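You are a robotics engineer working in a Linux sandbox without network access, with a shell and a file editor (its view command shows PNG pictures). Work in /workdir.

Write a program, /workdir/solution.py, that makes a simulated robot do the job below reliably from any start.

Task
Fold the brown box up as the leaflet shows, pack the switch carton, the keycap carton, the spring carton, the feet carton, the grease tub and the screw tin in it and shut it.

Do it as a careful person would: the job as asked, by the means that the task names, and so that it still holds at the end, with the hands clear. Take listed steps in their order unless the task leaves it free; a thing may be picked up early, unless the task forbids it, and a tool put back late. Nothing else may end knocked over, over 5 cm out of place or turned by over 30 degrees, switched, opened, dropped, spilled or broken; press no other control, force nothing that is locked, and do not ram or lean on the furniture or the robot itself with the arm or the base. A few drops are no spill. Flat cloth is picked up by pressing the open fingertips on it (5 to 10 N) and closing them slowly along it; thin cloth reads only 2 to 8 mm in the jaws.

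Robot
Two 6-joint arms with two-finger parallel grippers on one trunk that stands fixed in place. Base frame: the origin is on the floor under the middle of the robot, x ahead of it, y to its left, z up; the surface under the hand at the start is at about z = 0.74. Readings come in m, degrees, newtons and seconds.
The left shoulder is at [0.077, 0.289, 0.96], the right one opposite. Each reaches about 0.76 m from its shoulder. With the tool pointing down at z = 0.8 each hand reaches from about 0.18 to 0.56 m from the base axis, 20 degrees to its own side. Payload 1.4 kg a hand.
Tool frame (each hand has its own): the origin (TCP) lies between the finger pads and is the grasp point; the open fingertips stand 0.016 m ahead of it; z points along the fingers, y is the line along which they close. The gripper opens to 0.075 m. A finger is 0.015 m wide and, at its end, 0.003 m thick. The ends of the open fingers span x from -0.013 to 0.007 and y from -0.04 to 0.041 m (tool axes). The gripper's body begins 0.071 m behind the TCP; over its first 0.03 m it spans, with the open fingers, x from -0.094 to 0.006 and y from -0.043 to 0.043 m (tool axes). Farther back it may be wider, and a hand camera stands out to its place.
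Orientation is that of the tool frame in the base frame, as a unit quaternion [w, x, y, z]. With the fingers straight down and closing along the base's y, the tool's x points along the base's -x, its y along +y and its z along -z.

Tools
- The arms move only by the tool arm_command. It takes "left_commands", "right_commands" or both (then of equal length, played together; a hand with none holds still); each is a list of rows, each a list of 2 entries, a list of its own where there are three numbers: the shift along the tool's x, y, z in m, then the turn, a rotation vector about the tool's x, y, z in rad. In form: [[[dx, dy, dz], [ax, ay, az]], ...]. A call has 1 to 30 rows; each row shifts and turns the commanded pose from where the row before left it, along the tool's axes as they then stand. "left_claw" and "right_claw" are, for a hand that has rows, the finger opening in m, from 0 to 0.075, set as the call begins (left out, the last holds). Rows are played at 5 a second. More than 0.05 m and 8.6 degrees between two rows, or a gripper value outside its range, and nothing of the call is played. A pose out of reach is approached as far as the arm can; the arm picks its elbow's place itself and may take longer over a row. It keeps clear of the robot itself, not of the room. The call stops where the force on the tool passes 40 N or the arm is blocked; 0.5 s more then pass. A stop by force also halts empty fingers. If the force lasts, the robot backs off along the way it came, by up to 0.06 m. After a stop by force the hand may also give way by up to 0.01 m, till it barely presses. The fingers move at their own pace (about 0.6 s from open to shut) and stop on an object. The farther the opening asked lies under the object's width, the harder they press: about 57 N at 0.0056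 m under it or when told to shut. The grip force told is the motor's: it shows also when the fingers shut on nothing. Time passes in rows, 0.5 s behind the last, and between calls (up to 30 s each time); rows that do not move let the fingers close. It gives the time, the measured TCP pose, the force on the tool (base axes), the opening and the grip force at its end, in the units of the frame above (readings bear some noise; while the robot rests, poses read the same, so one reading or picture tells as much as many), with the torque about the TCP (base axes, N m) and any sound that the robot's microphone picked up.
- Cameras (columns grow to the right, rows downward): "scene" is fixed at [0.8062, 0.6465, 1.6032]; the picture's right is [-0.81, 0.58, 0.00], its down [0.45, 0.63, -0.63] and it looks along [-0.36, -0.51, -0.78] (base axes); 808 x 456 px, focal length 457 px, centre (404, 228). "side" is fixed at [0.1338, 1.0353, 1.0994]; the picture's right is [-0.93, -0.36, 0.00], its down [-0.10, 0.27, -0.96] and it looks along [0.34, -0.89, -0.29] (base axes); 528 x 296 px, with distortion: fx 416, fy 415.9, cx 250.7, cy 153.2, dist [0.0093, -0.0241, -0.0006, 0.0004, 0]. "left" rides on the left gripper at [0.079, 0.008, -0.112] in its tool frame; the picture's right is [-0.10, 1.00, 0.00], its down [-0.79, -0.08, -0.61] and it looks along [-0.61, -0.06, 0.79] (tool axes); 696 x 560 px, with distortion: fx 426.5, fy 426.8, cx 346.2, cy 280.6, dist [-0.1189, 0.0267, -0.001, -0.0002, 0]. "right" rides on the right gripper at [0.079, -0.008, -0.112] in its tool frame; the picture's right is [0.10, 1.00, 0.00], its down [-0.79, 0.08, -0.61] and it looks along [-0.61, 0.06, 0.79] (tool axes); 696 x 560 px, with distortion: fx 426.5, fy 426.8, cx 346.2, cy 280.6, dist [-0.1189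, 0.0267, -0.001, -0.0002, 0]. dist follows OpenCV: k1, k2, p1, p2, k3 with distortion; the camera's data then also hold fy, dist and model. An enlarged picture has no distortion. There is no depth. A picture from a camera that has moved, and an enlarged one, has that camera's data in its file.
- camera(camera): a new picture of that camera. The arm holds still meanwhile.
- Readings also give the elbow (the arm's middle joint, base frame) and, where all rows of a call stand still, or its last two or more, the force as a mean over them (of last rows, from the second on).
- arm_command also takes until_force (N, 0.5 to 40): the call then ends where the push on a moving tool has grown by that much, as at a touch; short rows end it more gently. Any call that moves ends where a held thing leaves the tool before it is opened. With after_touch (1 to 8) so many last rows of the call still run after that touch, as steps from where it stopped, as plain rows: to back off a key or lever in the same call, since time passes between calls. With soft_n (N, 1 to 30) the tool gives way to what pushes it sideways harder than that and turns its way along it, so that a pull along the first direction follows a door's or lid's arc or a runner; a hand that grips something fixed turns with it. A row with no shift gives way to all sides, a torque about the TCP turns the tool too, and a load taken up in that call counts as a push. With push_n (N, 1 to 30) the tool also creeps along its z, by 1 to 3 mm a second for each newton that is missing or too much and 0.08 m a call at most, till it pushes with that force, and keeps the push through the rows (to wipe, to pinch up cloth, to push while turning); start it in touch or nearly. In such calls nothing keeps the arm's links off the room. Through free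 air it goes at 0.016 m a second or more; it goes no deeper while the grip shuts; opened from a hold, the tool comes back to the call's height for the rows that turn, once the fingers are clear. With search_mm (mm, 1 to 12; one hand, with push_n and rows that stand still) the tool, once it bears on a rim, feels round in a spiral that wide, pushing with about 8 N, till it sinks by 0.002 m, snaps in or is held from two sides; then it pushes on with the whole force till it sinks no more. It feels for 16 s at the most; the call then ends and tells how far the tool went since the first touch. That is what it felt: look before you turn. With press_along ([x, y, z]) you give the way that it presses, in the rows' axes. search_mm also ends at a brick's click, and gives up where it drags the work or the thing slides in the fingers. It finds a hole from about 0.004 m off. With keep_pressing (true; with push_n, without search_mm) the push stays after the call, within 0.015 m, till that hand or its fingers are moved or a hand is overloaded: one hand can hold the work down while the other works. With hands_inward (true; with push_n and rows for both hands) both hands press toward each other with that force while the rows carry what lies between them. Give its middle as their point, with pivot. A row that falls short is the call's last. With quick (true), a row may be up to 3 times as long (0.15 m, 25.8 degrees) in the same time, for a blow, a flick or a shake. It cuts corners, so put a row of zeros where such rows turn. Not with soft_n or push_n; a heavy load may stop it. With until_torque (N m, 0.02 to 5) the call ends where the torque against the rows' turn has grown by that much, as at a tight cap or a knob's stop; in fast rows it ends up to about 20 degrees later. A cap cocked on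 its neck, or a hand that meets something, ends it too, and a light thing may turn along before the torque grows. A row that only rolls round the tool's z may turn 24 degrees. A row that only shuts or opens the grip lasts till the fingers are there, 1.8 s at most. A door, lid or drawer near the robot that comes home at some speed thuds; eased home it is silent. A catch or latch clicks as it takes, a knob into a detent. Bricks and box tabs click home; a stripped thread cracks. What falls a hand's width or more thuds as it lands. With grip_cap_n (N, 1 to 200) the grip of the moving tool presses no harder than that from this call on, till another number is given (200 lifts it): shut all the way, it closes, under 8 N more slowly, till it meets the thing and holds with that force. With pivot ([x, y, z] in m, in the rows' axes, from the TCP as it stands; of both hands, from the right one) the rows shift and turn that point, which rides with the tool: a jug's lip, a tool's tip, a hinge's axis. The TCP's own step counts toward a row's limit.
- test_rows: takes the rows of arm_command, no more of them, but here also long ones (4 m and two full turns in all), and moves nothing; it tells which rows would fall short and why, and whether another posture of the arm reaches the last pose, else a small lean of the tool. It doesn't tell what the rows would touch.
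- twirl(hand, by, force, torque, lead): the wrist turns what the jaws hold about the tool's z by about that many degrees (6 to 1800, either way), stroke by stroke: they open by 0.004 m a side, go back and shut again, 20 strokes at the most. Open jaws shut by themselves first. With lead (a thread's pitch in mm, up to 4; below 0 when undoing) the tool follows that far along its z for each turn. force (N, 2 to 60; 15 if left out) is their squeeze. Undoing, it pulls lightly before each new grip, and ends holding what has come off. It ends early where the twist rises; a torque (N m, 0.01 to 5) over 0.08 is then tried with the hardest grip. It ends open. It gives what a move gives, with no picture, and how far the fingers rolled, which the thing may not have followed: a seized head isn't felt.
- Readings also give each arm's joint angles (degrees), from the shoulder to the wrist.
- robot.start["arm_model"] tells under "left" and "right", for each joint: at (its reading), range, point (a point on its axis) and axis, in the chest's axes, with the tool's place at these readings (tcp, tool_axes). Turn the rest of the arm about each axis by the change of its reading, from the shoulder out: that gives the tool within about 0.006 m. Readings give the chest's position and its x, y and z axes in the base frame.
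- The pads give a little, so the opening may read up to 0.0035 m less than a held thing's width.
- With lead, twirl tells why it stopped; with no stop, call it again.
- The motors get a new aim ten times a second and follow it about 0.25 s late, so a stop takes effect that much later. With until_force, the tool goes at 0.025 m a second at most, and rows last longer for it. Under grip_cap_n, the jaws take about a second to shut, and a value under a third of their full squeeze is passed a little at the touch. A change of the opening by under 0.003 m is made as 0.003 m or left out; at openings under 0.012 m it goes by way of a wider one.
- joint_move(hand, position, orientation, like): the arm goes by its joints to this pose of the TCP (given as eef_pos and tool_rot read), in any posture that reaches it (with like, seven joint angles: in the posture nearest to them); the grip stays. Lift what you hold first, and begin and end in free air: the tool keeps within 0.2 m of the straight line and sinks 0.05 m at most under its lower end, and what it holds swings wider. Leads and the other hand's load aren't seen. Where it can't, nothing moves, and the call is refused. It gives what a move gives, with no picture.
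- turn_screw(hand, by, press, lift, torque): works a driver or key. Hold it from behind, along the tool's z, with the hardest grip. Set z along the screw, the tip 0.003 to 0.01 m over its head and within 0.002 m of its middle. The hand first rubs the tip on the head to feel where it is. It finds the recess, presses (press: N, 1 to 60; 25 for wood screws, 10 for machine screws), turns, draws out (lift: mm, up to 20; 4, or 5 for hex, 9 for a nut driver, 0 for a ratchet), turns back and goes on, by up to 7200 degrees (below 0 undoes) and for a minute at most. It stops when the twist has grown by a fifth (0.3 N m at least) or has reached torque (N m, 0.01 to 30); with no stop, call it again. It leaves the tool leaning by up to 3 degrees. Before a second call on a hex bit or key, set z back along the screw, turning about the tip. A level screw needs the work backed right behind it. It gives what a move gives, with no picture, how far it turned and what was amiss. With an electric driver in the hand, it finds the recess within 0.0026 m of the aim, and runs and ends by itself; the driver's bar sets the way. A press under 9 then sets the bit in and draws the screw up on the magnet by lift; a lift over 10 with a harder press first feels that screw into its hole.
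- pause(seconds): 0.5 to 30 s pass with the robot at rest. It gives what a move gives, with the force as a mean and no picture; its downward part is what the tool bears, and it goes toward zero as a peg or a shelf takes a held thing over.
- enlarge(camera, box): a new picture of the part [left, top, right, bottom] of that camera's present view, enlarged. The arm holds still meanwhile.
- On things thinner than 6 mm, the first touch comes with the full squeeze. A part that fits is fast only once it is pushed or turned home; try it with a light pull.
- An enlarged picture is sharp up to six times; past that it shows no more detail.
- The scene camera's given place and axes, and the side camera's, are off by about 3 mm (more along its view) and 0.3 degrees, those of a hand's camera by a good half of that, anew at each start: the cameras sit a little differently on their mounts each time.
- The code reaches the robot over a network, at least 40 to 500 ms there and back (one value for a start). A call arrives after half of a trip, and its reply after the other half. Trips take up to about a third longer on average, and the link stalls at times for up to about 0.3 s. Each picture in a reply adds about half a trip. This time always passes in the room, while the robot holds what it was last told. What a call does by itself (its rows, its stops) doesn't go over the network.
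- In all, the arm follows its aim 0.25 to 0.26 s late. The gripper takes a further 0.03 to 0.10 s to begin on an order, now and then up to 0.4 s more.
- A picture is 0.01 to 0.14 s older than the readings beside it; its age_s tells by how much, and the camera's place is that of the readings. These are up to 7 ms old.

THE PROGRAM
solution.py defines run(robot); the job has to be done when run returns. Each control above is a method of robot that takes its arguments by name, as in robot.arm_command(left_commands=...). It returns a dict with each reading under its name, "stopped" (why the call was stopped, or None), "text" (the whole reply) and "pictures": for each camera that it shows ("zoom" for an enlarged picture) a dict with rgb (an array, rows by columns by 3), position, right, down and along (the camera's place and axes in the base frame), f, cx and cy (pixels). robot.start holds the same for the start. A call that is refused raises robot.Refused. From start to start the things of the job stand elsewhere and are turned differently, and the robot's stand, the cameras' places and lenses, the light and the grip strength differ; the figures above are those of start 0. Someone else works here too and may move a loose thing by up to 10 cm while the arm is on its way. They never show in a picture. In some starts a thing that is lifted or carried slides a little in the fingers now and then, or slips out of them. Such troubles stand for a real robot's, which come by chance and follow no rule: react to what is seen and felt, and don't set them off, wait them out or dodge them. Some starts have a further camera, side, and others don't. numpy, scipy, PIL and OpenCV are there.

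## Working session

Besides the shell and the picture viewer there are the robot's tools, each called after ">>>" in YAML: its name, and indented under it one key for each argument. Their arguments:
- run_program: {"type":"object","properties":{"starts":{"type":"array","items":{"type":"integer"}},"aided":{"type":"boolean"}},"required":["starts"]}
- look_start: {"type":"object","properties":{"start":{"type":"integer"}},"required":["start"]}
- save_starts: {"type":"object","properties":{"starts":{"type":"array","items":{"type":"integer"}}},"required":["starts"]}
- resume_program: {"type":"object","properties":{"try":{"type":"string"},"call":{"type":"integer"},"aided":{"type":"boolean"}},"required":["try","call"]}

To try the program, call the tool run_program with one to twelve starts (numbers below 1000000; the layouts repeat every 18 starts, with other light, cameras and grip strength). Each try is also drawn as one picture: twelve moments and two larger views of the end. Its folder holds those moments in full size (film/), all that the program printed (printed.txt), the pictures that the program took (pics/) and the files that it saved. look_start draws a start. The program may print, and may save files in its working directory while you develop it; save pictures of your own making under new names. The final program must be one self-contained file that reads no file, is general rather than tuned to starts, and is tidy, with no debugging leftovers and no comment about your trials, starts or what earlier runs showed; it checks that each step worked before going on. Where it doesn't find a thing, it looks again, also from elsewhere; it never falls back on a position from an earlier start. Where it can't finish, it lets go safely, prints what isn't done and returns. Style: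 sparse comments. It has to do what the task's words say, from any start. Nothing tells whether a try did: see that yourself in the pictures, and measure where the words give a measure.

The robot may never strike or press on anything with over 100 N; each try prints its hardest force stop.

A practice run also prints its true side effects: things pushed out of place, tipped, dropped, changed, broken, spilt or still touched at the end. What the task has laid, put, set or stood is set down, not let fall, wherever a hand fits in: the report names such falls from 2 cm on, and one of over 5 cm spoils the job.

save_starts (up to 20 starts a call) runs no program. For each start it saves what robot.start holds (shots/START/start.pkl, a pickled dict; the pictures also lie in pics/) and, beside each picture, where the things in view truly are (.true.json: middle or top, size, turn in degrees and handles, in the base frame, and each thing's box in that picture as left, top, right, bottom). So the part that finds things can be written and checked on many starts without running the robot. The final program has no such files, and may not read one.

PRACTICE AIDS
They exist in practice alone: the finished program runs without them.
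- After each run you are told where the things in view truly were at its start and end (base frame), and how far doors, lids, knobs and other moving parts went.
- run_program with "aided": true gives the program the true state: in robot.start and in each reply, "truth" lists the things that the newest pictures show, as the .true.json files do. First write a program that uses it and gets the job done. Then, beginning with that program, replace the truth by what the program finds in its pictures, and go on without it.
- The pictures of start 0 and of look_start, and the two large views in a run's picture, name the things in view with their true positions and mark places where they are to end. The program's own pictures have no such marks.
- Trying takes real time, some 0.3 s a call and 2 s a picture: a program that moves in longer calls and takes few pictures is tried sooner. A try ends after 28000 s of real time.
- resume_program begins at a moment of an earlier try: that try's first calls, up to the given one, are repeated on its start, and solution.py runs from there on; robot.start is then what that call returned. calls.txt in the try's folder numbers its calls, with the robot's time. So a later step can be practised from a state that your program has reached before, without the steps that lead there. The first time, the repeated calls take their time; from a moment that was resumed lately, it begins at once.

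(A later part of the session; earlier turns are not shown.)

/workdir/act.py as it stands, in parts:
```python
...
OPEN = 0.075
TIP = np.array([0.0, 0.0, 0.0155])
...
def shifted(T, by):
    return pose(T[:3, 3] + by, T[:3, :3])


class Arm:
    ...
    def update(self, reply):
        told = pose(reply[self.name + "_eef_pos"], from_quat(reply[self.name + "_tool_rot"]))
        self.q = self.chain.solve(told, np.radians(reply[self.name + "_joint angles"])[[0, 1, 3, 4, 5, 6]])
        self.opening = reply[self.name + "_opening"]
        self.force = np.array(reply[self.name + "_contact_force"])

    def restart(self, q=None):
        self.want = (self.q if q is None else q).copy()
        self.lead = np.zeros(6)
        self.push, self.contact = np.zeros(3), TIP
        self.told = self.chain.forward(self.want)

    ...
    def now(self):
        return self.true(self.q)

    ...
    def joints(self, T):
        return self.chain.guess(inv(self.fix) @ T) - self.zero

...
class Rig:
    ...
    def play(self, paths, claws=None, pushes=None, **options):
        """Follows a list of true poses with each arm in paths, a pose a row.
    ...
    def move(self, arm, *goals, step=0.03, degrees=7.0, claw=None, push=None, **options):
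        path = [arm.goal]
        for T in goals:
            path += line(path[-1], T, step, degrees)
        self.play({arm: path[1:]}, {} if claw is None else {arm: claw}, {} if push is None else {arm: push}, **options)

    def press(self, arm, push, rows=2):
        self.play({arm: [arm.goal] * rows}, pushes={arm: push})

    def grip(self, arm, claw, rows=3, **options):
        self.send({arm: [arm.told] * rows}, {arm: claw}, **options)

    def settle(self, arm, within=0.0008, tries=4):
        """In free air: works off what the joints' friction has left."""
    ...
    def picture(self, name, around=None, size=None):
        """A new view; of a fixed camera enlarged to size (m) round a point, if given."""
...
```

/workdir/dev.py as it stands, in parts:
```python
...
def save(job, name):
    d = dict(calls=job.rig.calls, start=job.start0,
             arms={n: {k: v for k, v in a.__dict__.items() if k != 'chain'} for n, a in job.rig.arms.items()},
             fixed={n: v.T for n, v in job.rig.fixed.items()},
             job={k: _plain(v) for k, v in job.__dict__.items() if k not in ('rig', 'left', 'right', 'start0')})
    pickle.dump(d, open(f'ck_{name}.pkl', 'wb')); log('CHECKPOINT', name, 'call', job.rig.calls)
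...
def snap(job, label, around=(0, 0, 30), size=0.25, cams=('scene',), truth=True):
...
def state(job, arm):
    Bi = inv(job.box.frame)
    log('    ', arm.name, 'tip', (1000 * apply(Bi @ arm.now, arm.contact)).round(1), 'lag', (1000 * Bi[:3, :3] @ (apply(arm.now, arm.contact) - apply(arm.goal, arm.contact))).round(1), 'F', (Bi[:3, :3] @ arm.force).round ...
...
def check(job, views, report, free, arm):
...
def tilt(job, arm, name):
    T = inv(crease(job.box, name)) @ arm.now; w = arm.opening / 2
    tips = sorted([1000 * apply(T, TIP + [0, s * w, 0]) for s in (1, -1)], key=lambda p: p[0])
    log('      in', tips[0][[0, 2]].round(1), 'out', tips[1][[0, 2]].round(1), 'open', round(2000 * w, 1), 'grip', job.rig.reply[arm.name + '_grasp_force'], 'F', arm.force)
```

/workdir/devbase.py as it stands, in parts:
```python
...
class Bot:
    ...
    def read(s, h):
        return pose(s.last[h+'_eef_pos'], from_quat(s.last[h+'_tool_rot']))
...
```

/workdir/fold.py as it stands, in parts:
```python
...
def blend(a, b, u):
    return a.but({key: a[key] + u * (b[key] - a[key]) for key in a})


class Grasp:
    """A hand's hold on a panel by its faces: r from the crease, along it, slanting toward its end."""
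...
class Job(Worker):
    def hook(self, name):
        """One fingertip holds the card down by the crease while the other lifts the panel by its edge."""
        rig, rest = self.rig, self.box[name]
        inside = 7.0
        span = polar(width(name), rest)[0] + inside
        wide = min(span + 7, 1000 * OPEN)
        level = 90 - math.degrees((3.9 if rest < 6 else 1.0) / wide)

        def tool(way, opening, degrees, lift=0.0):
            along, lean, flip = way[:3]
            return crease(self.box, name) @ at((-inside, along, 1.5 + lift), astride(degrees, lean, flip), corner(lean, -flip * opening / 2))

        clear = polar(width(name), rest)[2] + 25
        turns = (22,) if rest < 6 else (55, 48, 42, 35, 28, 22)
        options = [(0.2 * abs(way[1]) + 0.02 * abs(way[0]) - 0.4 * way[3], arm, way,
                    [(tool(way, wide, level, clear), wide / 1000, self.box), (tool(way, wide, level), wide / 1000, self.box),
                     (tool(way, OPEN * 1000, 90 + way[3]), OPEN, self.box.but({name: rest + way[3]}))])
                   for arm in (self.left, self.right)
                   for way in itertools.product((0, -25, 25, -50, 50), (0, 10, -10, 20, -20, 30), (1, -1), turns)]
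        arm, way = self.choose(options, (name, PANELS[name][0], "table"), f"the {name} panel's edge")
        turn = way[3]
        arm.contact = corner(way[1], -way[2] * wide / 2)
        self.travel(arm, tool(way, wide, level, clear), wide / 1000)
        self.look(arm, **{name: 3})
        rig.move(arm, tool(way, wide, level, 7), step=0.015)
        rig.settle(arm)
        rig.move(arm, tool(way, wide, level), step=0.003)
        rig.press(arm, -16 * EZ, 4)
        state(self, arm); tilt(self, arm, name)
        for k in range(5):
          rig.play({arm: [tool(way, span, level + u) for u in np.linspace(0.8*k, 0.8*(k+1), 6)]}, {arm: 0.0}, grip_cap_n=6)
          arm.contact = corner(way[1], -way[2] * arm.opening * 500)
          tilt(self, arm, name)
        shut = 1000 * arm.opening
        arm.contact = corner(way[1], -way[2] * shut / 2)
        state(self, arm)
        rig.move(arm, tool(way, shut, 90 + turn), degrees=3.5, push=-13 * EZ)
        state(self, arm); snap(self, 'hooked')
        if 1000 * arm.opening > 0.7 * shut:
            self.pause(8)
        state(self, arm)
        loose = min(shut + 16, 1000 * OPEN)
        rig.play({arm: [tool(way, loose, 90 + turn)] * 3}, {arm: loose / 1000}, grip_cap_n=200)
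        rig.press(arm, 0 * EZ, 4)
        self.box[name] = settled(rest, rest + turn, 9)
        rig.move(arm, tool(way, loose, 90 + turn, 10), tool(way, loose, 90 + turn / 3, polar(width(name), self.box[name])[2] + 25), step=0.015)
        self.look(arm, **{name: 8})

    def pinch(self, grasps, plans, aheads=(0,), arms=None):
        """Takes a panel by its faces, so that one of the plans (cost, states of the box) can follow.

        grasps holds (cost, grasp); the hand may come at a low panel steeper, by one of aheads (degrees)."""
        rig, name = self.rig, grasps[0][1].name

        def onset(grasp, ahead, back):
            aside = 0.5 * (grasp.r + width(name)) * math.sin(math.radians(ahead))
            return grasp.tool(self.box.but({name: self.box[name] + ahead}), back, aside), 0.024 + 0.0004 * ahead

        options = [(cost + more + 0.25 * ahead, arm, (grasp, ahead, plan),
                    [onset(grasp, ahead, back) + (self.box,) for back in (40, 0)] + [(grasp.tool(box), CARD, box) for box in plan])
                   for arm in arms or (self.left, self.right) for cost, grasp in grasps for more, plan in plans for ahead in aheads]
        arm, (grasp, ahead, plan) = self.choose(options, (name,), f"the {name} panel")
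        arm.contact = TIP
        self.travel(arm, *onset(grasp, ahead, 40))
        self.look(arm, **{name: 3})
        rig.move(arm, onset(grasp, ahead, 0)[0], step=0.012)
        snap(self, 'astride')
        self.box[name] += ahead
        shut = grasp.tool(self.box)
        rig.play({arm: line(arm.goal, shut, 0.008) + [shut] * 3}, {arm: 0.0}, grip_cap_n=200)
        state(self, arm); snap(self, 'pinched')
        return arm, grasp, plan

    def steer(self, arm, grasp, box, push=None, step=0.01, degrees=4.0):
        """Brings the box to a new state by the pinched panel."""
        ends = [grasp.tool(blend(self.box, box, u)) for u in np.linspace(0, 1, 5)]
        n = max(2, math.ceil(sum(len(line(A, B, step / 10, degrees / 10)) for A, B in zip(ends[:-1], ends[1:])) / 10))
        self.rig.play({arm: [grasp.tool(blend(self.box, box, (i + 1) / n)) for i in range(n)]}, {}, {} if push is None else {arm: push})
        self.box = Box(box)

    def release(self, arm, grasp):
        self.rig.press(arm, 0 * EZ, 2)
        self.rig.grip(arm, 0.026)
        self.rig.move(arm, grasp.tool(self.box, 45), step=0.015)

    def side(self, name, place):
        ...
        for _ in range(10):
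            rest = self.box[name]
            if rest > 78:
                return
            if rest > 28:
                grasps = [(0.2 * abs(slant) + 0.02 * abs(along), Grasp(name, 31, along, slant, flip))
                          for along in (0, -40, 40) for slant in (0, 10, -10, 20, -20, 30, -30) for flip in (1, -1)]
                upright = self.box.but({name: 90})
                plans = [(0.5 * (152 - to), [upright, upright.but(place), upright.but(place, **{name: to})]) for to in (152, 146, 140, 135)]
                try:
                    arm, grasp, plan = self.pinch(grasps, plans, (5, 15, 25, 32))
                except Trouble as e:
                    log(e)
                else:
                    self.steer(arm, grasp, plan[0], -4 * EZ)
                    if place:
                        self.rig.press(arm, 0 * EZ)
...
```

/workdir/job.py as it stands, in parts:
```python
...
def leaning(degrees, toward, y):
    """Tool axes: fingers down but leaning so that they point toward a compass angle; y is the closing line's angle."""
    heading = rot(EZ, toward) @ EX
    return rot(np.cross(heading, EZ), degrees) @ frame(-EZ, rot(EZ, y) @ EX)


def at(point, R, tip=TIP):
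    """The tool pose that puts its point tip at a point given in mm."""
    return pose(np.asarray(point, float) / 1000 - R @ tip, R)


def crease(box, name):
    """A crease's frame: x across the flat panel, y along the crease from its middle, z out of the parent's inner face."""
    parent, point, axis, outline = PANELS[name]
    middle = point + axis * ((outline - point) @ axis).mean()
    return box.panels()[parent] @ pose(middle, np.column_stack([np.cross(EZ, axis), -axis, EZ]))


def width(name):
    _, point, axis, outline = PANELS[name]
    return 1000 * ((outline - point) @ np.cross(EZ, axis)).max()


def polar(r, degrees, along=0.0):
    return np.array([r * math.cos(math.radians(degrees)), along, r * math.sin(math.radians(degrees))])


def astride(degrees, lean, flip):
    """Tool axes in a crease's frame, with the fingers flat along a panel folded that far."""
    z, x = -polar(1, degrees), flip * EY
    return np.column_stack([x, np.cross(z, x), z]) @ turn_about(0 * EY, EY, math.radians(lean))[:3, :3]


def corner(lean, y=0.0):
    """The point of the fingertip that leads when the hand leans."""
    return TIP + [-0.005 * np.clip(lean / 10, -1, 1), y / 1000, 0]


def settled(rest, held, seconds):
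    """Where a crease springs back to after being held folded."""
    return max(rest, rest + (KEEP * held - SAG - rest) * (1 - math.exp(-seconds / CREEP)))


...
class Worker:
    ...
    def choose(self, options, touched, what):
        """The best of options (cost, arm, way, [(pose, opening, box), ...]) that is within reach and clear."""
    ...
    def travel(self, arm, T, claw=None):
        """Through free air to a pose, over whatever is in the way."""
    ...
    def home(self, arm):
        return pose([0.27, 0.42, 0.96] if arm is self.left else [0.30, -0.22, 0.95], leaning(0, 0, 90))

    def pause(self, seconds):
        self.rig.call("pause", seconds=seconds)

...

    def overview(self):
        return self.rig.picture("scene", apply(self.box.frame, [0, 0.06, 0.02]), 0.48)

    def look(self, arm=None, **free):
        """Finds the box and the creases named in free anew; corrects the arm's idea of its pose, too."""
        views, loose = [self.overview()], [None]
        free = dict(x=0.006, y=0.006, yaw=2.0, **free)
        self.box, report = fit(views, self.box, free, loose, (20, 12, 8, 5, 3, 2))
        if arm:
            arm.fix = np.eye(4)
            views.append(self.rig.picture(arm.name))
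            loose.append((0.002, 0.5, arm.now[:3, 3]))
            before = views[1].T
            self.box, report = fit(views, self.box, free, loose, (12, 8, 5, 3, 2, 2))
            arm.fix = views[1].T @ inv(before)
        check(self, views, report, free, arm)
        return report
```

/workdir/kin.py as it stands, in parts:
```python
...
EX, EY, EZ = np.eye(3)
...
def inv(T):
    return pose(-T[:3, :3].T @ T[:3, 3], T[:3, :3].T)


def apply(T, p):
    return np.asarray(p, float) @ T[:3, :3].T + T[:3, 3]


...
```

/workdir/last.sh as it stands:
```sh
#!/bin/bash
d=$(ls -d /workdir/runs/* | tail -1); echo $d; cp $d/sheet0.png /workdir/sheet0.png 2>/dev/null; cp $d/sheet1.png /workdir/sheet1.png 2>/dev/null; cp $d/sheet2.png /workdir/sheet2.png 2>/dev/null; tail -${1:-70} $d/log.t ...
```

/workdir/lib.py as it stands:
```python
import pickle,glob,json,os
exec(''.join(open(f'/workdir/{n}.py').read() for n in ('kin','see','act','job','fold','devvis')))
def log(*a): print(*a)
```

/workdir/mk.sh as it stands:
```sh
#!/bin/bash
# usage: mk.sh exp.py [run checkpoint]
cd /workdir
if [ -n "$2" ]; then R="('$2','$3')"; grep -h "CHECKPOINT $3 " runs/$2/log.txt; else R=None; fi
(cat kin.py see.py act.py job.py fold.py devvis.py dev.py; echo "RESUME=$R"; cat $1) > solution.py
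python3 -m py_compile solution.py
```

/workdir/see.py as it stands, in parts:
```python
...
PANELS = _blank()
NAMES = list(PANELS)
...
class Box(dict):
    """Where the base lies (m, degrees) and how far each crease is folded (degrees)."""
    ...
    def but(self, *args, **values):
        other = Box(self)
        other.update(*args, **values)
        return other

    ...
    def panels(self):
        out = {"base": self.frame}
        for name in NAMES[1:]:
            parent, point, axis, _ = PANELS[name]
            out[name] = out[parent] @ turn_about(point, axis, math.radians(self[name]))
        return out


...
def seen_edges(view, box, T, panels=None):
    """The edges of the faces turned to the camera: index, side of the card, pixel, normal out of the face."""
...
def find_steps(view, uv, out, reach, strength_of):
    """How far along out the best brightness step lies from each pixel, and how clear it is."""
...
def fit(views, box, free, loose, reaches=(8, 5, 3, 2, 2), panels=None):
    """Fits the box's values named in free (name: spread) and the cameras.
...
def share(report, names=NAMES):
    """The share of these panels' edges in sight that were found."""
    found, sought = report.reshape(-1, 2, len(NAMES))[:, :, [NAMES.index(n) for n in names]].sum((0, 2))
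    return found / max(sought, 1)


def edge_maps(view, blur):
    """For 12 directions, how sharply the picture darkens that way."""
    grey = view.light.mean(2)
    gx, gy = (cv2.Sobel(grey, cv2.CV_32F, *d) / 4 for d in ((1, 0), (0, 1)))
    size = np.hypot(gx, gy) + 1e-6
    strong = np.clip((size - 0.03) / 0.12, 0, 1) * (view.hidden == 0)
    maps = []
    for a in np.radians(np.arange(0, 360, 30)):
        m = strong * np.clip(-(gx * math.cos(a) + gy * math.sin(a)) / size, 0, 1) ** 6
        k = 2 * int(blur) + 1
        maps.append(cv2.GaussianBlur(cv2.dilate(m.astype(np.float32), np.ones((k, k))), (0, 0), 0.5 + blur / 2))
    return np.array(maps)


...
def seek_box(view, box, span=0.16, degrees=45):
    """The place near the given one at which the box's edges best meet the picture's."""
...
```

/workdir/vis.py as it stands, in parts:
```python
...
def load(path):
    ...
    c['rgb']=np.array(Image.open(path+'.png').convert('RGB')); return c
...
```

```bash
cd /workdir && python3 - <<'EOF'
s=open('fold.py').read()
a=s.index("    def hook(self"); b=s.index("    def pinch(self")
s=s[:a]+'''    def hook(self, name):
        """One fingertip holds the card down by the crease while the other lifts the panel by its edge."""
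        rig, rest = self.rig, max(self.box[name], 0.0)
        inside, flat = 7.0, rest < 7
        span = polar(width(name), rest)[0] + inside
        wide = span + 6
        level = 90 - math.degrees((3.2 if flat else 1.0) / wide)

        def tool(way, opening, degrees, lift=0.0):
            along, lean, flip = way[:3]
            return crease(self.box, name) @ at((-inside, along, 1.5 + lift), astride(degrees, lean, flip), corner(lean, -flip * opening / 2))

        clear = polar(width(name), rest)[2] + 25
        options = [(0.2 * abs(way[1]) + 0.02 * abs(way[0]) - 0.4 * way[3], arm, way,
                    [(tool(way, wide, level, clear), wide / 1000, self.box), (tool(way, wide, level), wide / 1000, self.box),
                     (tool(way, wide + 10, 90 + way[3]), (wide + 10) / 1000, self.box.but({name: rest + way[3]}))])
                   for arm in (self.left, self.right)
                   for way in itertools.product((0, -25, 25, -50, 50), (0, 10, -10, 20, -20, 30), (1, -1),
                                                (22,) if flat else (55, 48, 42, 35, 28, 22))]
        arm, way = self.choose(options, (name, PANELS[name][0], "table"), f"the {name} panel's edge")
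        arm.contact = corner(way[1], -way[2] * wide / 2)
        self.travel(arm, tool(way, wide, level, clear), wide / 1000)
        self.look(arm, **{name: 3})
        rig.move(arm, tool(way, wide, level, 7), step=0.015)
        rig.settle(arm)
        rig.move(arm, tool(way, wide, level), step=0.003)
        rig.press(arm, -16 * EZ, 4)
        if flat:
            fingers = (inv(crease(self.box, name)) @ arm.now)[:3, 2]
            level = math.degrees(math.atan2(-fingers[2], -fingers[0])) - 0.1
            rig.move(arm, tool(way, wide, level))
        tilt(self, arm, name)
        rig.play({arm: [tool(way, span, level)] * 7}, {arm: 0.0}, grip_cap_n=5 if flat else 6)
        shut = 1000 * arm.opening
        arm.contact = corner(way[1], -way[2] * shut / 2)
        if flat or rest > 20:
            rig.grip(arm, (shut - (1.5 if flat else 3)) / 1000, 2, grip_cap_n=200)
        tilt(self, arm, name)
        for turn in (13, way[3]) if flat else way[3:]:
            rig.move(arm, tool(way, shut, 90 + turn), degrees=2.5, push=-13 * EZ)
            if not self.grips(arm):
                break
            self.pause(9)
            tilt(self, arm, name)
            if self.grips(arm):
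                self.box[name] = settled(self.box[name], rest + 1.15 * turn, 9)
        loose = min(shut + 16, 1000 * OPEN)
        rig.play({arm: [tool(way, loose, 90 + turn)] * 3}, {arm: loose / 1000}, grip_cap_n=200)
        rig.press(arm, 0 * EZ, 4)
        rig.move(arm, tool(way, loose, 90 + turn, 10), tool(way, loose, 90 + turn / 3, polar(width(name), self.box[name])[2] + 25), step=0.015)
        self.look(arm, **{name: 6})

    def grips(self, arm):
        return arm.opening > 0.001 and self.rig.reply[arm.name + "_grasp_force"] > 0.8

'''+s[b:]
s+='''
    def ear(self, name, push=0.0):
        side = PANELS[name][0]
        up = np.sign(crease(self.box, name)[2, 1])
        grasps = [(0.2 * abs(lean), Grasp(name, r, 8 * up, -up * (90 + lean), flip))
                  for r in (34, 40) for lean in (0, 10, -10, -20, -30) for flip in (1, -1)]
        plans = [(0.5 * (152 - to) + 0.2 * abs(upright - 88), [self.box.but({side: upright, name: a}) for a in (45, 90, to)])
                 for to in (152, 146, 140, 134) for upright in (88, 80)]
        arm, grasp, plan = self.pinch(grasps, plans)
        rest = self.box[side]
        self.steer(arm, grasp, plan[0], -push * EZ, degrees=2)
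        snap(self, '45')
        self.steer(arm, grasp, plan[1], degrees=2)
        snap(self, '90')
        self.steer(arm, grasp, plan[2], degrees=1.5)
        snap(self, 'to'); state(self, arm)
        self.pause(14)
        snap(self, 'held')
        self.steer(arm, grasp, self.box.but({side: rest, name: settled(0, plan[2][name], 99)}), 0 * EZ, degrees=6)
        self.release(arm, grasp)
        self.look(arm, **{name: 6, side: 3})
'''
open('fold.py','w').write(s)
EOF
cat > e11.py <<'EOF'
def experiment(job):
    job.box.update({'far front ear':-10,'far back ear':-10})
    job.ear('near back ear',0); save(job,'e1')
    job.ear('near front ear',4); save(job,'e2')
    job.ear('far back ear',0); save(job,'e3')
    job.ear('far front ear',4); save(job,'e4')
EOF
./mk.sh e11.py 021_start4 far
```

```text
CHECKPOINT far call 401
```

>>> resume_program:
  try: "021_start4"
  call: 401
  aided: true

```text
start 4: the program ran to its end; ended at 753 s after 68 calls; force stops 0; side effects: none; picture: runs/025_start4/film.png
truly, at the start (base frame, m): brown box middle [0.457, 0.197, 0.741], turned -11.0 degrees; switch carton middle [0.389, -0.084, 0.762], turned -93.0 degrees; brown box inside top [0.457, 0.199, 0.743], turned -11.0 degrees; keycap carton middle [0.479, -0.169, 0.763], turned -93.0 degrees; spring carton middle [0.579, -0.095, 0.761], turned -93.0 degrees; feet carton middle [0.384, -0.164, 0.761], turned -93.0 degrees; grease tub middle [0.484, -0.089, 0.762], turned -93.0 degrees; screw tin middle [0.574, -0.175, 0.761], turned -93.0 degrees; brown box left front ear middle [0.311, 0.115, 0.741], turned to -0.0 degrees (shut 90.0, open 0.0); brown box left side middle [0.331, 0.221, 0.741], turned to 0.0 degrees (shut 90.0, open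 0.0); brown box front wall middle [0.437, 0.091, 0.741], turned to -0.0 degrees (shut 90.0, open 0.0); brown box wall top middle [0.431, 0.061, 0.741], turned to -0.0 degrees (shut 90.0, open 0.0); brown box inner wall middle [0.426, 0.032, 0.741], turned to -0.0 degrees (shut 90.0, open 0.0); brown box left back ear middle [0.351, 0.326, 0.741], turned to 0.0 degrees (shut 90.0, open 0.0); brown box back wall middle [0.477, 0.303, 0.741], turned to -0.0 degrees (shut 90.0, open 0.0); brown box right front ear middle [0.563, 0.068, 0.741], turned to -0.0 degrees (shut 90.0, open 0.0)
truly, at the end (base frame, m): brown box middle [0.408, 0.168, 0.742], turned -2.0 degrees; switch carton middle [0.389, -0.084, 0.762], turned -93.0 degrees; brown box inside top [0.408, 0.17, 0.743], turned -2.0 degrees; keycap carton middle [0.479, -0.169, 0.763], turned -93.0 degrees; spring carton middle [0.579, -0.095, 0.761], turned -93.0 degrees; feet carton middle [0.384, -0.164, 0.761], turned -93.0 degrees; grease tub middle [0.484, -0.089, 0.762], turned -93.0 degrees; screw tin middle [0.574, -0.175, 0.761], turned -93.0 degrees; brown box right back ear middle [0.52, 0.271, 0.768], turned to -10.5 degrees (shut 90.0, open 0.0); brown box back wall middle [0.412, 0.276, 0.742], turned to -0.2 degrees (shut 90.0, open 0.0); brown box right side middle [0.511, 0.164, 0.768], turned to 86.5 degrees (shut 90.0, open 0.0); brown box lid middle [0.416, 0.379, 0.741], turned to 0.1 degrees (shut 90.0, open 0.0); brown box left back ear middle [0.333, 0.258, 0.772], turned to 72.4 degrees (shut 90.0, open 0.0); brown box right lid wing middle [0.534, 0.378, 0.742], turned to 0.2 degrees (shut 90.0, open 0.0); brown box left side middle [0.302, 0.173, 0.768], turned to 80.4 degrees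 (shut 90.0, open 0.0); brown box left lid wing middle [0.299, 0.387, 0.742], turned to 0.1 degrees (shut 90.0, open 0.0)
truly, parts that move: brown box left front ear turns from 90 (shut) to 0 (open) degrees: -0 at the start, -1 to -0 on the way, -0.7 at the end; brown box left side turns from 90 (shut) to 0 (open) degrees: 0 at the start, 0 to 89.1 on the way, 80.4 at the end; brown box front wall turns from 90 (shut) to 0 (open) degrees: -0 at the start, -0 to 0.5 on the way, 0.5 at the end; brown box wall top turns from 90 (shut) to 0 (open) degrees: -0 at the start, -0.1 to -0 on the way, -0.1 at the end; brown box inner wall turns from 90 (shut) to 0 (open) degrees: -0 at the start, -0 to -0 on the way, -0 at the end; brown box left back ear turns from 90 (shut) to 0 (open) degrees: 0 at the start, -0.9 to 130.8 on the way, 72.4 at the end; brown box back wall turns from 90 (shut) to 0 (open) degrees: -0 at the start, -0.8 to 0.1 on the way, -0.2 at the end; brown box right front ear turns from 90 (shut) to 0 (open) degrees: -0 at the start, -23.2 to 0.8 on the way, -10.4 at the end
FAILED
```

```bash
cd /workdir && ./last.sh 100 170
```

```text
/workdir/runs/025_start4
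choose the near back ear panel left ((40, np.float64(8.0), np.float64(-90.0) -4.5 of 80
look 404 0.74/198 0.67/81 [1.3 0.5 1.2] err 4.8 -10.2 -1.1 near back ear=0/-1
[0] astride | x 0.4232 y 0.2051 yaw 11.5 z 0.742 tilt 0 near back ear=-1 near=78 far back ear=-11 near front ear=-1
     left tip [-109.7  114.4   33.9] lag [-1.  -3.6 -3.5] F [ 0.6 -0.2  2.1] open 1.9 grip 59.7 q [ -8.   3. 152.  17.  91.  91.]
[1] pinched | x 0.4232 y 0.2051 yaw 11.5 z 0.741 tilt 0 near=79 far back ear=-11 near front ear=-1
[2] 45 | x 0.4221 y 0.1927 yaw 5.8 z 0.742 tilt 0 near back ear=39 near=88 far back ear=-11 far=87 near front ear=-1
[3] 90 | x 0.4096 y 0.1729 yaw -3.4 z 0.741 tilt 0 near back ear=74 near=89 far back ear=-11 far=86 near front ear=-1
[4] to | x 0.4088 y 0.1696 yaw -3.3 z 0.742 tilt 0 near back ear=131 near=89 near front ear=-1 far=86
     left tip [-78.6  39.6  37.2] lag [ 1.9 -5.2 -1.7] F [1.9 0.2 2.2] open 1.9 grip 60.0 q [ 18.  27. 117.  38.  90. -28.]
[5] held | x 0.4086 y 0.1696 yaw -3.3 z 0.742 tilt 0 near back ear=131 near=89 near front ear=-1 far=86
look 423 0.14/194 0.12/153 [-0.4  0.1 -0.7] err 26.6 22.7 12.7 near=79/80 near back ear=89/72
CHECKPOINT e1 call 423
choose the near front ear panel left ((40, np.float64(-8.0), np.float64(90.0) -4.5 of 56
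look 427 0.17/266 0.04/86 [0.1 0.2 0.2] err 23.7 15.9 10.3 near front ear=0/-1 near back ear=89/72
[6] astride | x 0.4076 y 0.1682 yaw -2.3 z 0.742 tilt 0 near front ear=-1 near=80 far front ear=-10 near back ear=72 far=86
     left tip [-108.6 -122.5   32.6] lag [ 0.4 -4.5 -4.7] F [ 0.6 -0.4  0.5] open 0.0 grip 46.1 q [ 49.  38. 100.  39.  99. -35.]
[7] pinched | x 0.4076 y 0.1682 yaw -2.3 z 0.742 tilt 0 near front ear=-1 near=80 far front ear=-10 near back ear=72 far=86
[8] 45 | x 0.4076 y 0.1682 yaw -2.3 z 0.742 tilt 0 near front ear=-1 near=80 far front ear=-10 far=86 near back ear=72
[9] 90 | x 0.4076 y 0.1682 yaw -2.3 z 0.742 tilt 0 near front ear=-1 near=80 far front ear=-10 far=86 near back ear=72
[10] to | x 0.4076 y 0.1683 yaw -2.3 z 0.742 tilt 0 near=80 near front ear=-1 near back ear=72 far=86
     left tip [-84.9 -43.2  27.4] lag [ -4.4   1.6 -11.4] F [ 1.3 -0.1 -0.7] open 0.0 grip 46.0 q [ 21.  31. 113.  40.  91.  86.]
[11] held | x 0.4076 y 0.1683 yaw -2.3 z 0.742 tilt 0 near=80 near front ear=-1 near back ear=72 far=86
look 446 0.11/289 0.07/171 [0.1 0.3 0.2] err 24.7 15.6 10.8 near=78/80 near front ear=85/-1 near back ear=89/72
CHECKPOINT e2 call 446
choose the far back ear panel left ((40, np.float64(-8.0), np.float64(70.0) 6.1 of 48
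look 450 0.12/162 0.25/110 [ 0.7  0.3 -0.4] err 21.3 14.9 10.3 near back ear=89/72 far back ear=-10/-10
[12] astride | x 0.4078 y 0.1682 yaw -2.3 z 0.742 tilt 0 far back ear=-10 far=86 near back ear=72
     left tip [110.5 113.2  27.9] lag [-1.  -4.2 -9.6] F [ 1.5 -0.2  0.1] open 0.0 grip 45.4 q [ -5.  60.  58.  72.  70. -99.]
[13] pinched | x 0.4078 y 0.1682 yaw -2.3 z 0.742 tilt 0 far back ear=-10 far=86 near back ear=72
[14] 45 | x 0.4078 y 0.1682 yaw -2.3 z 0.742 tilt 0 far back ear=-10 far=86 near back ear=72
[15] 90 | x 0.4077 y 0.1681 yaw -2.3 z 0.742 tilt 0 far back ear=-10 far=86 near back ear=72 near=80
[16] to | x 0.4077 y 0.1681 yaw -2.3 z 0.742 tilt 0 far back ear=-10 far=86 near back ear=72 far front ear=-10 near=80
     left tip [81.5 41.1 33.8] lag [ 1.  -3.7 -5. ] F [-2.1  1.5 -0.1] open 0.0 grip 45.8 q [  9.  50.  77.  54. 108.  71.]
[17] held | x 0.4077 y 0.1681 yaw -2.3 z 0.742 tilt 0 far back ear=-10 far=86 near back ear=72 far front ear=-10 near=80
look 469 0.11/227 0.13/104 [-0.3  0.3 -0.6] err 24.8 12.1 9.6 near back ear=89/72 far=85/86 far back ear=86/-10
CHECKPOINT e3 call 469
Traceback (most recent call last):
  File "solution.py", line 1296, in run
    experiment(job)
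    ~~~~~~~~~~^^^^^
  File "solution.py", line 1324, in experiment
    job.ear('far front ear',4); save(job,'e4')
    ~~~~~~~^^^^^^^^^^^^^^^^^^^
  File "solution.py", line 1183, in ear
    arm, grasp, plan = self.pinch(grasps, plans)
                       ~~~~~~~~~~^^^^^^^^^^^^^^^
  File "solution.py", line 1118, in pinch
    arm, (grasp, ahead, plan) = self.choose(options, (name,), f"the {name} panel")
                                ~~~~~~~~~~~^^^^^^^^^^^^^^^^^^^^^^^^^^^^^^^^^^^^^^^
  File "solution.py", line 901, in choose
    raise Trouble(f"no hand gets at {what}")
<run_path>.Trouble: no hand gets at the far front ear panel
```

```bash
cd /workdir && python3 - <<'EOF'
s=open('see.py').read()
s=s.replace('''def edge_maps(view, blur):''','''def seek_fold(views, box, names, span):
    """The box with these creases turned, by span degrees at most, to where its edges show best."""
    moved = [name for name in NAMES if set(names) & set(lineage(name))]

    def score(by):
        turned, total = box.but({name: box[name] + by for name in names}), -2 * (by / span) ** 2
        for view in views:
            _, _, uv, out = seen_edges(view, turned, view.T, moved)
            total += (find_steps(view, uv, out, 2, lambda step: np.maximum(step, -0.6 * step))[1] - 0.5).sum()
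        return total

    by = max(np.arange(-span, span + 0.1, 1.5 / len(names)), key=score)
    return box.but({name: box[name] + by for name in names})


def lineage(name):
    return [name] + lineage(PANELS[name][0]) if name else []


def edge_maps(view, blur):''')
open('see.py','w').write(s)

s=open('job.py').read()
a=s.index("    def overview(self):")
s=s[:a]+'''    def overview(self):
        corners = np.concatenate([apply(T, PANELS[name][3]) for name, T in self.box.panels().items()])
        middle = (corners.min(0) + corners.max(0)) / 2
        return self.rig.picture("scene", middle, 1.7 * np.linalg.norm(corners - middle, axis=1).max())

    def look(self, arm=None, **free):
        """Finds the box and the creases named in free (name: spread) anew; corrects the arm's idea of its pose, too."""
        views, loose = [self.overview()], [None]
        unsure = [name for name in free if free[name] >= 8]
        sure = [name for name in NAMES if not set(unsure) & set(lineage(name))]
        place = dict(x=0.006, y=0.006, yaw=2.0)
        box, report = fit(views, self.box, place, loose, (20, 12, 8, 5, 3, 2), sure)
        if share(report, sure) < 0.55:
            other, found = fit(views, seek_box(views[0], self.box, 0.11, 30), place, loose, (8, 5, 3, 2), sure)
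            if found[0, 0].sum() > 1.2 * report[0, 0].sum():
                box = other
        if arm:
            arm.fix = np.eye(4)
            views.append(self.rig.picture(arm.name))
            loose.append((0.002, 0.5, arm.now[:3, 3]))
            before = views[1].T
            if unsure:
                box = fit(views, box, place, loose, (12, 8, 5, 3), sure)[0]
        for name in unsure:
            box = seek_fold(views, box, [name], 3 * free[name])
        self.box, report = fit(views, box, dict(free, **place), loose, (5, 3, 2, 2) if unsure else (12, 8, 5, 3, 2, 2))
        if arm:
            arm.fix = views[1].T @ inv(before)
        check(self, views, report, free, arm)
        return report

    def weigh(self, arm, name, points, force):
        """Holds the box down by pressing shut fingers on a panel that lies flat, at one of the points (mm)."""
        def tool(way, lift=0.0):
            point, *angles = way
            return self.box.frame @ at((*point, 1.5 + lift), leaning(*angles))

        away = (apply(self.box.frame, np.r_[points[0], 0] / 1000) - arm.chain.points[0])
        heading = round(math.degrees(math.atan2(away[1], away[0])) - self.box["yaw"])
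        ways = itertools.product(points, (0, 15, 25, 35), heading + np.array([0, -30, 30]), heading + np.arange(-180, 180, 45))
        options = [(2 * points.index(way[0]) + 0.1 * abs(way[1] - 25), arm, way, [(tool(way, lift), 0, self.box) for lift in (0, 40)]) for way in ways]
        way = self.choose(options, (name, "table"), f"the {name} panel")[1]
        arm.contact = TIP
        self.travel(arm, tool(way, 40), 0.0)
        self.rig.move(arm, tool(way, 8), tool(way), step=0.008)
        self.rig.press(arm, -force * EZ, 4)

    def unweigh(self, arm):
        self.rig.press(arm, 0 * EZ, 4)
        self.rig.move(arm, shifted(arm.goal, 0.04 * EZ), step=0.015)
'''
open('job.py','w').write(s)
EOF
cat > t12.py <<'EOF'
from lib import *
s=pickle.load(open('shots/4/start.pkl','rb'))
class R: start=s
job=Job(R); L,Rr=job.left,job.right
for a in (L,Rr): a.q=a.joints(job.home(a)); a.restart()
def best_ear(box,name):
    side=PANELS[name][0]; up=np.sign(crease(box,name)[2,1]); out=(-1,)
    for lean in (0,10,-10,-20,-30):
      for flip in (1,-1):
        g=Grasp(name,38,8*up,-up*(90+lean),flip)
        room=min(L.room(L.joints(g.tool(box.but({name:a,side:box[side] if a==0 else 88}),b))) for a,b in((0,40),(0,0),(45,0),(90,0),(120,0),(150,0)))
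        out=max(out,(round(room),lean,flip))
    return out
def best_side(box,name):
    for to in range(156,100,-3):
        for along in (0,-40,40):
          for sl in (0,10,-10,20,-20,30,-30):
            for flip in (1,-1):
                g=Grasp(name,31,along,sl,flip)
                if all(L.room(L.joints(g.tool(box.but({name:a}))))>3 for a in (90,to)): return to
for x in (0.385,0.40):
  for y in (0.2,0.22):
    for yaw in (-15,-5,5,15):
        box=Box(x=x,y=y,yaw=yaw,near=80,far=86)
        print(x,y,yaw,best_side(box,'near'),[best_ear(box,n) for n in NAMES if 'ear' in n.split()[-1] and n!='near'])
EOF
python3 t12.py
```

```text
0.385 0.2 -15 141 [(40, -10, -1), (40, -10, 1), (18, 0, -1), (19, 0, 1)]
0.385 0.2 -5 144 [(42, 0, -1), (31, -20, 1), (10, 0, -1), (22, 0, 1)]
0.385 0.2 5 150 [(32, -10, -1), (24, -20, 1), (4, 10, -1), (25, -10, 1)]
0.385 0.2 15 156 [(24, -10, -1), (16, -30, 1), (-1, 10, -1), (30, -20, 1)]
0.385 0.22 -15 141 [(41, -10, -1), (41, -10, 1), (20, 0, -1), (18, 0, 1)]
0.385 0.22 -5 144 [(41, 0, -1), (33, -10, 1), (13, 0, -1), (22, 0, 1)]
0.385 0.22 5 150 [(34, -10, -1), (27, -20, 1), (7, 10, -1), (25, 0, 1)]
0.385 0.22 15 156 [(28, -10, -1), (20, -30, 1), (1, 10, -1), (29, -10, 1)]
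0.4 0.2 -15 138 [(40, 0, -1), (38, -10, 1), (14, 0, -1), (15, 0, 1)]
0.4 0.2 -5 141 [(40, 0, -1), (33, -10, 1), (11, 0, -1), (18, 0, 1)]
0.4 0.2 5 147 [(31, 0, -1), (27, -20, 1), (4, 0, -1), (22, -10, 1)]
0.4 0.2 15 153 [(25, -10, -1), (19, -30, 1), (-1,), (28, -20, 1)]
0.4 0.22 -15 138 [(39, -10, -1), (39, 0, 1), (17, 0, -1), (16, 0, 1)]
0.4 0.22 -5 141 [(42, 0, -1), (36, -10, 1), (13, 0, -1), (18, 0, 1)]
0.4 0.22 5 147 [(34, 0, -1), (30, -20, 1), (6, 0, -1), (21, 0, 1)]
0.4 0.22 15 153 [(28, -10, -1), (20, -30, 1), (-1, 0, -1), (27, -20, 1)]
```

```bash
cd /workdir && python3 - <<'EOF'
s=open('fold.py').read()
s=s.replace("plans = [(0.5 * (152 - to), [upright,","plans = [(1.5 * (147 - to), [upright,").replace("for to in (152, 146, 140, 135)]","for to in (147, 143, 139, 135)]")
a=s.index("    def ear(self")
s=s[:a]+'''    def carry(self, place, names=("near", "far"), arms=None):
        """Draws the box to a place by one of its walls."""
        for name in names:
            grasps = [(0.1 * abs(slant) + 0.05 * abs(along), Grasp(name, 33, along, slant, flip))
                      for along in (0, -30, 30) for slant in (0, 15, -15, 30, -30) for flip in (1, -1)]
            try:
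                arm, grasp, _ = self.pinch(grasps, [(0, [blend(self.box, self.box.but(place), u) for u in (0.5, 1)])], arms=arms)
                break
            except Trouble:
                if name == names[-1]:
                    raise
        self.steer(arm, grasp, self.box.but(place), step=0.006, degrees=2)
        self.release(arm, grasp)
        self.look(arm)

    def ear(self, name):
        side = PANELS[name][0]
        up = np.sign(crease(self.box, name)[2, 1])
        grasps = [(0.2 * abs(lean), Grasp(name, r, 8 * up, -up * (90 + lean), flip))
                  for r in (38, 33) for lean in (0, 10, -10, -20, -30) for flip in (1, -1)]
        plans = [(1.5 * (150 - to), [self.box.but({name: a}) for a in (45, 90, to)]) for to in (150, 145, 140, 135)]
        arm, grasp, plan = self.pinch(grasps, plans, arms=[self.left])
        self.steer(arm, grasp, self.box.but({name: plan[-1][name]}), degrees=3)
        snap(self, 'to'); state(self, arm)
        self.pause(16)
        self.steer(arm, grasp, self.box.but({name: settled(0, plan[-1][name], 99)}), degrees=6)
        self.release(arm, grasp)
        self.look(arm, **{name: 8, side: 3})

    def ears(self):
        for side, x in (("near", 55), ("far", -55)):
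            self.travel(self.left, self.home(self.left))
            self.weigh(self.right, "inner", [(x, -168)], 9)
            for end in ("back", "front"):
                self.ear(f"{side} {end} ear")
            self.unweigh(self.right)
        self.travel(self.right, self.home(self.right))
'''
s=s.replace("        snap(self, 'astride')\n","").replace("state(self, arm); snap(self, 'pinched')","state(self, arm)")
open('fold.py','w').write(s)
EOF
cat > e11.py <<'EOF'
def experiment(job):
    job.box.update({'far front ear':-10,'far back ear':-10})
    job.carry(dict(x=0.39,y=0.215,yaw=-8)); save(job,'placed')
    job.ears(); save(job,'ears'); snap(job,'done',size=0.35)
EOF
./mk.sh e11.py 021_start4 far
```

```text
CHECKPOINT far call 401
```

>>> resume_program:
  try: "021_start4"
  call: 401
  aided: true

```text
start 4: the program ran to its end; ended at 665 s after 33 calls; force stops 0; side effects: parcel inner is still touched; picture: runs/026_start4/film.png
truly, at the start (base frame, m): brown box middle [0.457, 0.197, 0.741], turned -11.0 degrees; switch carton middle [0.389, -0.084, 0.762], turned -93.0 degrees; brown box inside top [0.457, 0.199, 0.743], turned -11.0 degrees; keycap carton middle [0.479, -0.169, 0.763], turned -93.0 degrees; spring carton middle [0.579, -0.095, 0.761], turned -93.0 degrees; feet carton middle [0.384, -0.164, 0.761], turned -93.0 degrees; grease tub middle [0.484, -0.089, 0.762], turned -93.0 degrees; screw tin middle [0.574, -0.175, 0.761], turned -93.0 degrees; brown box left front ear middle [0.311, 0.115, 0.741], turned to -0.0 degrees (shut 90.0, open 0.0); brown box left side middle [0.331, 0.221, 0.741], turned to 0.0 degrees (shut 90.0, open 0.0); brown box front wall middle [0.437, 0.091, 0.741], turned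 to -0.0 degrees (shut 90.0, open 0.0); brown box wall top middle [0.431, 0.061, 0.741], turned to -0.0 degrees (shut 90.0, open 0.0); brown box inner wall middle [0.426, 0.032, 0.741], turned to -0.0 degrees (shut 90.0, open 0.0); brown box left back ear middle [0.351, 0.326, 0.741], turned to 0.0 degrees (shut 90.0, open 0.0); brown box back wall middle [0.477, 0.303, 0.741], turned to -0.0 degrees (shut 90.0, open 0.0); brown box right front ear middle [0.563, 0.068, 0.741], turned to -0.0 degrees (shut 90.0, open 0.0)
truly, at the end (base frame, m): brown box middle [0.381, 0.224, 0.742], turned -6.0 degrees; switch carton middle [0.389, -0.084, 0.762], turned -93.0 degrees; brown box inside top [0.381, 0.225, 0.743], turned -6.0 degrees; keycap carton middle [0.479, -0.169, 0.763], turned -93.0 degrees; spring carton middle [0.579, -0.095, 0.761], turned -93.0 degrees; feet carton middle [0.384, -0.164, 0.761], turned -93.0 degrees; grease tub middle [0.484, -0.089, 0.762], turned -93.0 degrees; screw tin middle [0.574, -0.175, 0.761], turned -93.0 degrees; brown box inner wall middle [0.363, 0.057, 0.741], turned to 0.2 degrees (shut 90.0, open 0.0); brown box wall top middle [0.366, 0.086, 0.741], turned to -0.2 degrees (shut 90.0, open 0.0); brown box left back ear middle [0.313, 0.31, 0.773], turned to 89.1 degrees (shut 90.0, open 0.0); brown box front wall middle [0.369, 0.116, 0.742], turned to 0.0 degrees (shut 90.0, open 0.0); brown box right front ear middle [0.477, 0.105, 0.768], turned to -10.4 degrees (shut 90.0, open 0.0); brown box left side middle [0.276, 0.235, 0.768], turned to 80.0 degrees (shut 90.0, open 0.0); brown box back wall middle [0.393, 0.331, 0.742], turned to -0.1 degrees (shut 90.0, open 0.0); brown box left front ear middle [0.263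, 0.129, 0.768], turned to -0.7 degrees (shut 90.0, open 0.0)
truly, parts that move: brown box left front ear turns from 90 (shut) to 0 (open) degrees: -0 at the start, -0.7 to -0 on the way, -0.7 at the end; brown box left side turns from 90 (shut) to 0 (open) degrees: 0 at the start, 0 to 80.3 on the way, 80 at the end; brown box front wall turns from 90 (shut) to 0 (open) degrees: -0 at the start, -0 to 1.2 on the way, 0 at the end; brown box wall top turns from 90 (shut) to 0 (open) degrees: -0 at the start, -0.2 to -0 on the way, -0.2 at the end; brown box inner wall turns from 90 (shut) to 0 (open) degrees: -0 at the start, -0 to 0.2 on the way, 0.2 at the end; brown box left back ear turns from 90 (shut) to 0 (open) degrees: 0 at the start, -0.7 to 150 on the way, 89.1 at the end; brown box back wall turns from 90 (shut) to 0 (open) degrees: -0 at the start, -1.4 to 0.3 on the way, -0.1 at the end; brown box right front ear turns from 90 (shut) to 0 (open) degrees: -0 at the start, -10.4 to -0 on the way, -10.4 at the end
FAILED
```

```bash
cd /workdir && ./last.sh 100 190
```

```text
/workdir/runs/026_start4
choose the near panel left ((33, 0, 0, -1), 0, [{'x': np.float64(0. -7.5 of 25
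look 405 0.81/238 0.69/78 [ 1.4 -1.5 -0.3] err 4.7 -9.9 -1.1 near=79/78
     left tip [-108.    -1.8   28.4] lag [-0.2 -1.8 -3.9] F [ 1.4 -0.9  1.5] open 2.0 grip 59.7 q [ 36.  22. 129.  25.  99. -46.]
look 413 0.70/240 0.74/75 [ 1.1 -2.2  1.1] err 5.1 -9.1 -0.9 
CHECKPOINT placed call 413
choose the inner panel right ((55, -168), 25, np.int64(51), np.int64( -7.5 of 51
choose the near back ear panel left ((38, np.float64(8.0), np.float64(-90.0) -3.0 of 40
look 422 0.82/142 0.83/70 [1.5 1.  1. ] err 5.2 -9.3 -0.9 near back ear=0/-1
     left tip [-108.5  110.    34.5] lag [ 0.3 -6.  -2.9] F [ 0.3 -0.9  0.6] open 1.9 grip 60.0 q [-24.   8. 146.  20.  84.  57.]
[0] to | x 0.3816 y 0.2241 yaw -6.6 z 0.743 tilt 1 near back ear=150 near=80 front=1 far front ear=-10 back=-1 near front ear=-1
     left tip [-91.1  48.2  40.4] lag [-1.   3.1 -0.6] F [0.9 3.2 2.6] open 1.9 grip 59.8 q [ 15.   8. 143.  22.  93. -54.]
look 434 0.73/182 0.77/143 [ 1.  -1.3  2.4] err 4.8 -9.5 -1.2 near=80/80 near back ear=91/89
Traceback (most recent call last):
  File "solution.py", line 1364, in run
    experiment(job)
    ~~~~~~~~~~^^^^^
  File "solution.py", line 1390, in experiment
    job.ears(); save(job,'ears'); snap(job,'done',size=0.35)
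    ~~~~~~~~^^
  File "solution.py", line 1261, in ears
    self.ear(f"{side} {end} ear")
    ~~~~~~~~^^^^^^^^^^^^^^^^^^^^^
  File "solution.py", line 1248, in ear
    arm, grasp, plan = self.pinch(grasps, plans, arms=[self.left])
                       ~~~~~~~~~~^^^^^^^^^^^^^^^^^^^^^^^^^^^^^^^^^
  File "solution.py", line 1170, in pinch
    arm, (grasp, ahead, plan) = self.choose(options, (name,), f"the {name} panel")
                                ~~~~~~~~~~~^^^^^^^^^^^^^^^^^^^^^^^^^^^^^^^^^^^^^^^
  File "solution.py", line 920, in choose
    raise Trouble(f"no hand gets at {what}")
<run_path>.Trouble: no hand gets at the near front ear panel
```

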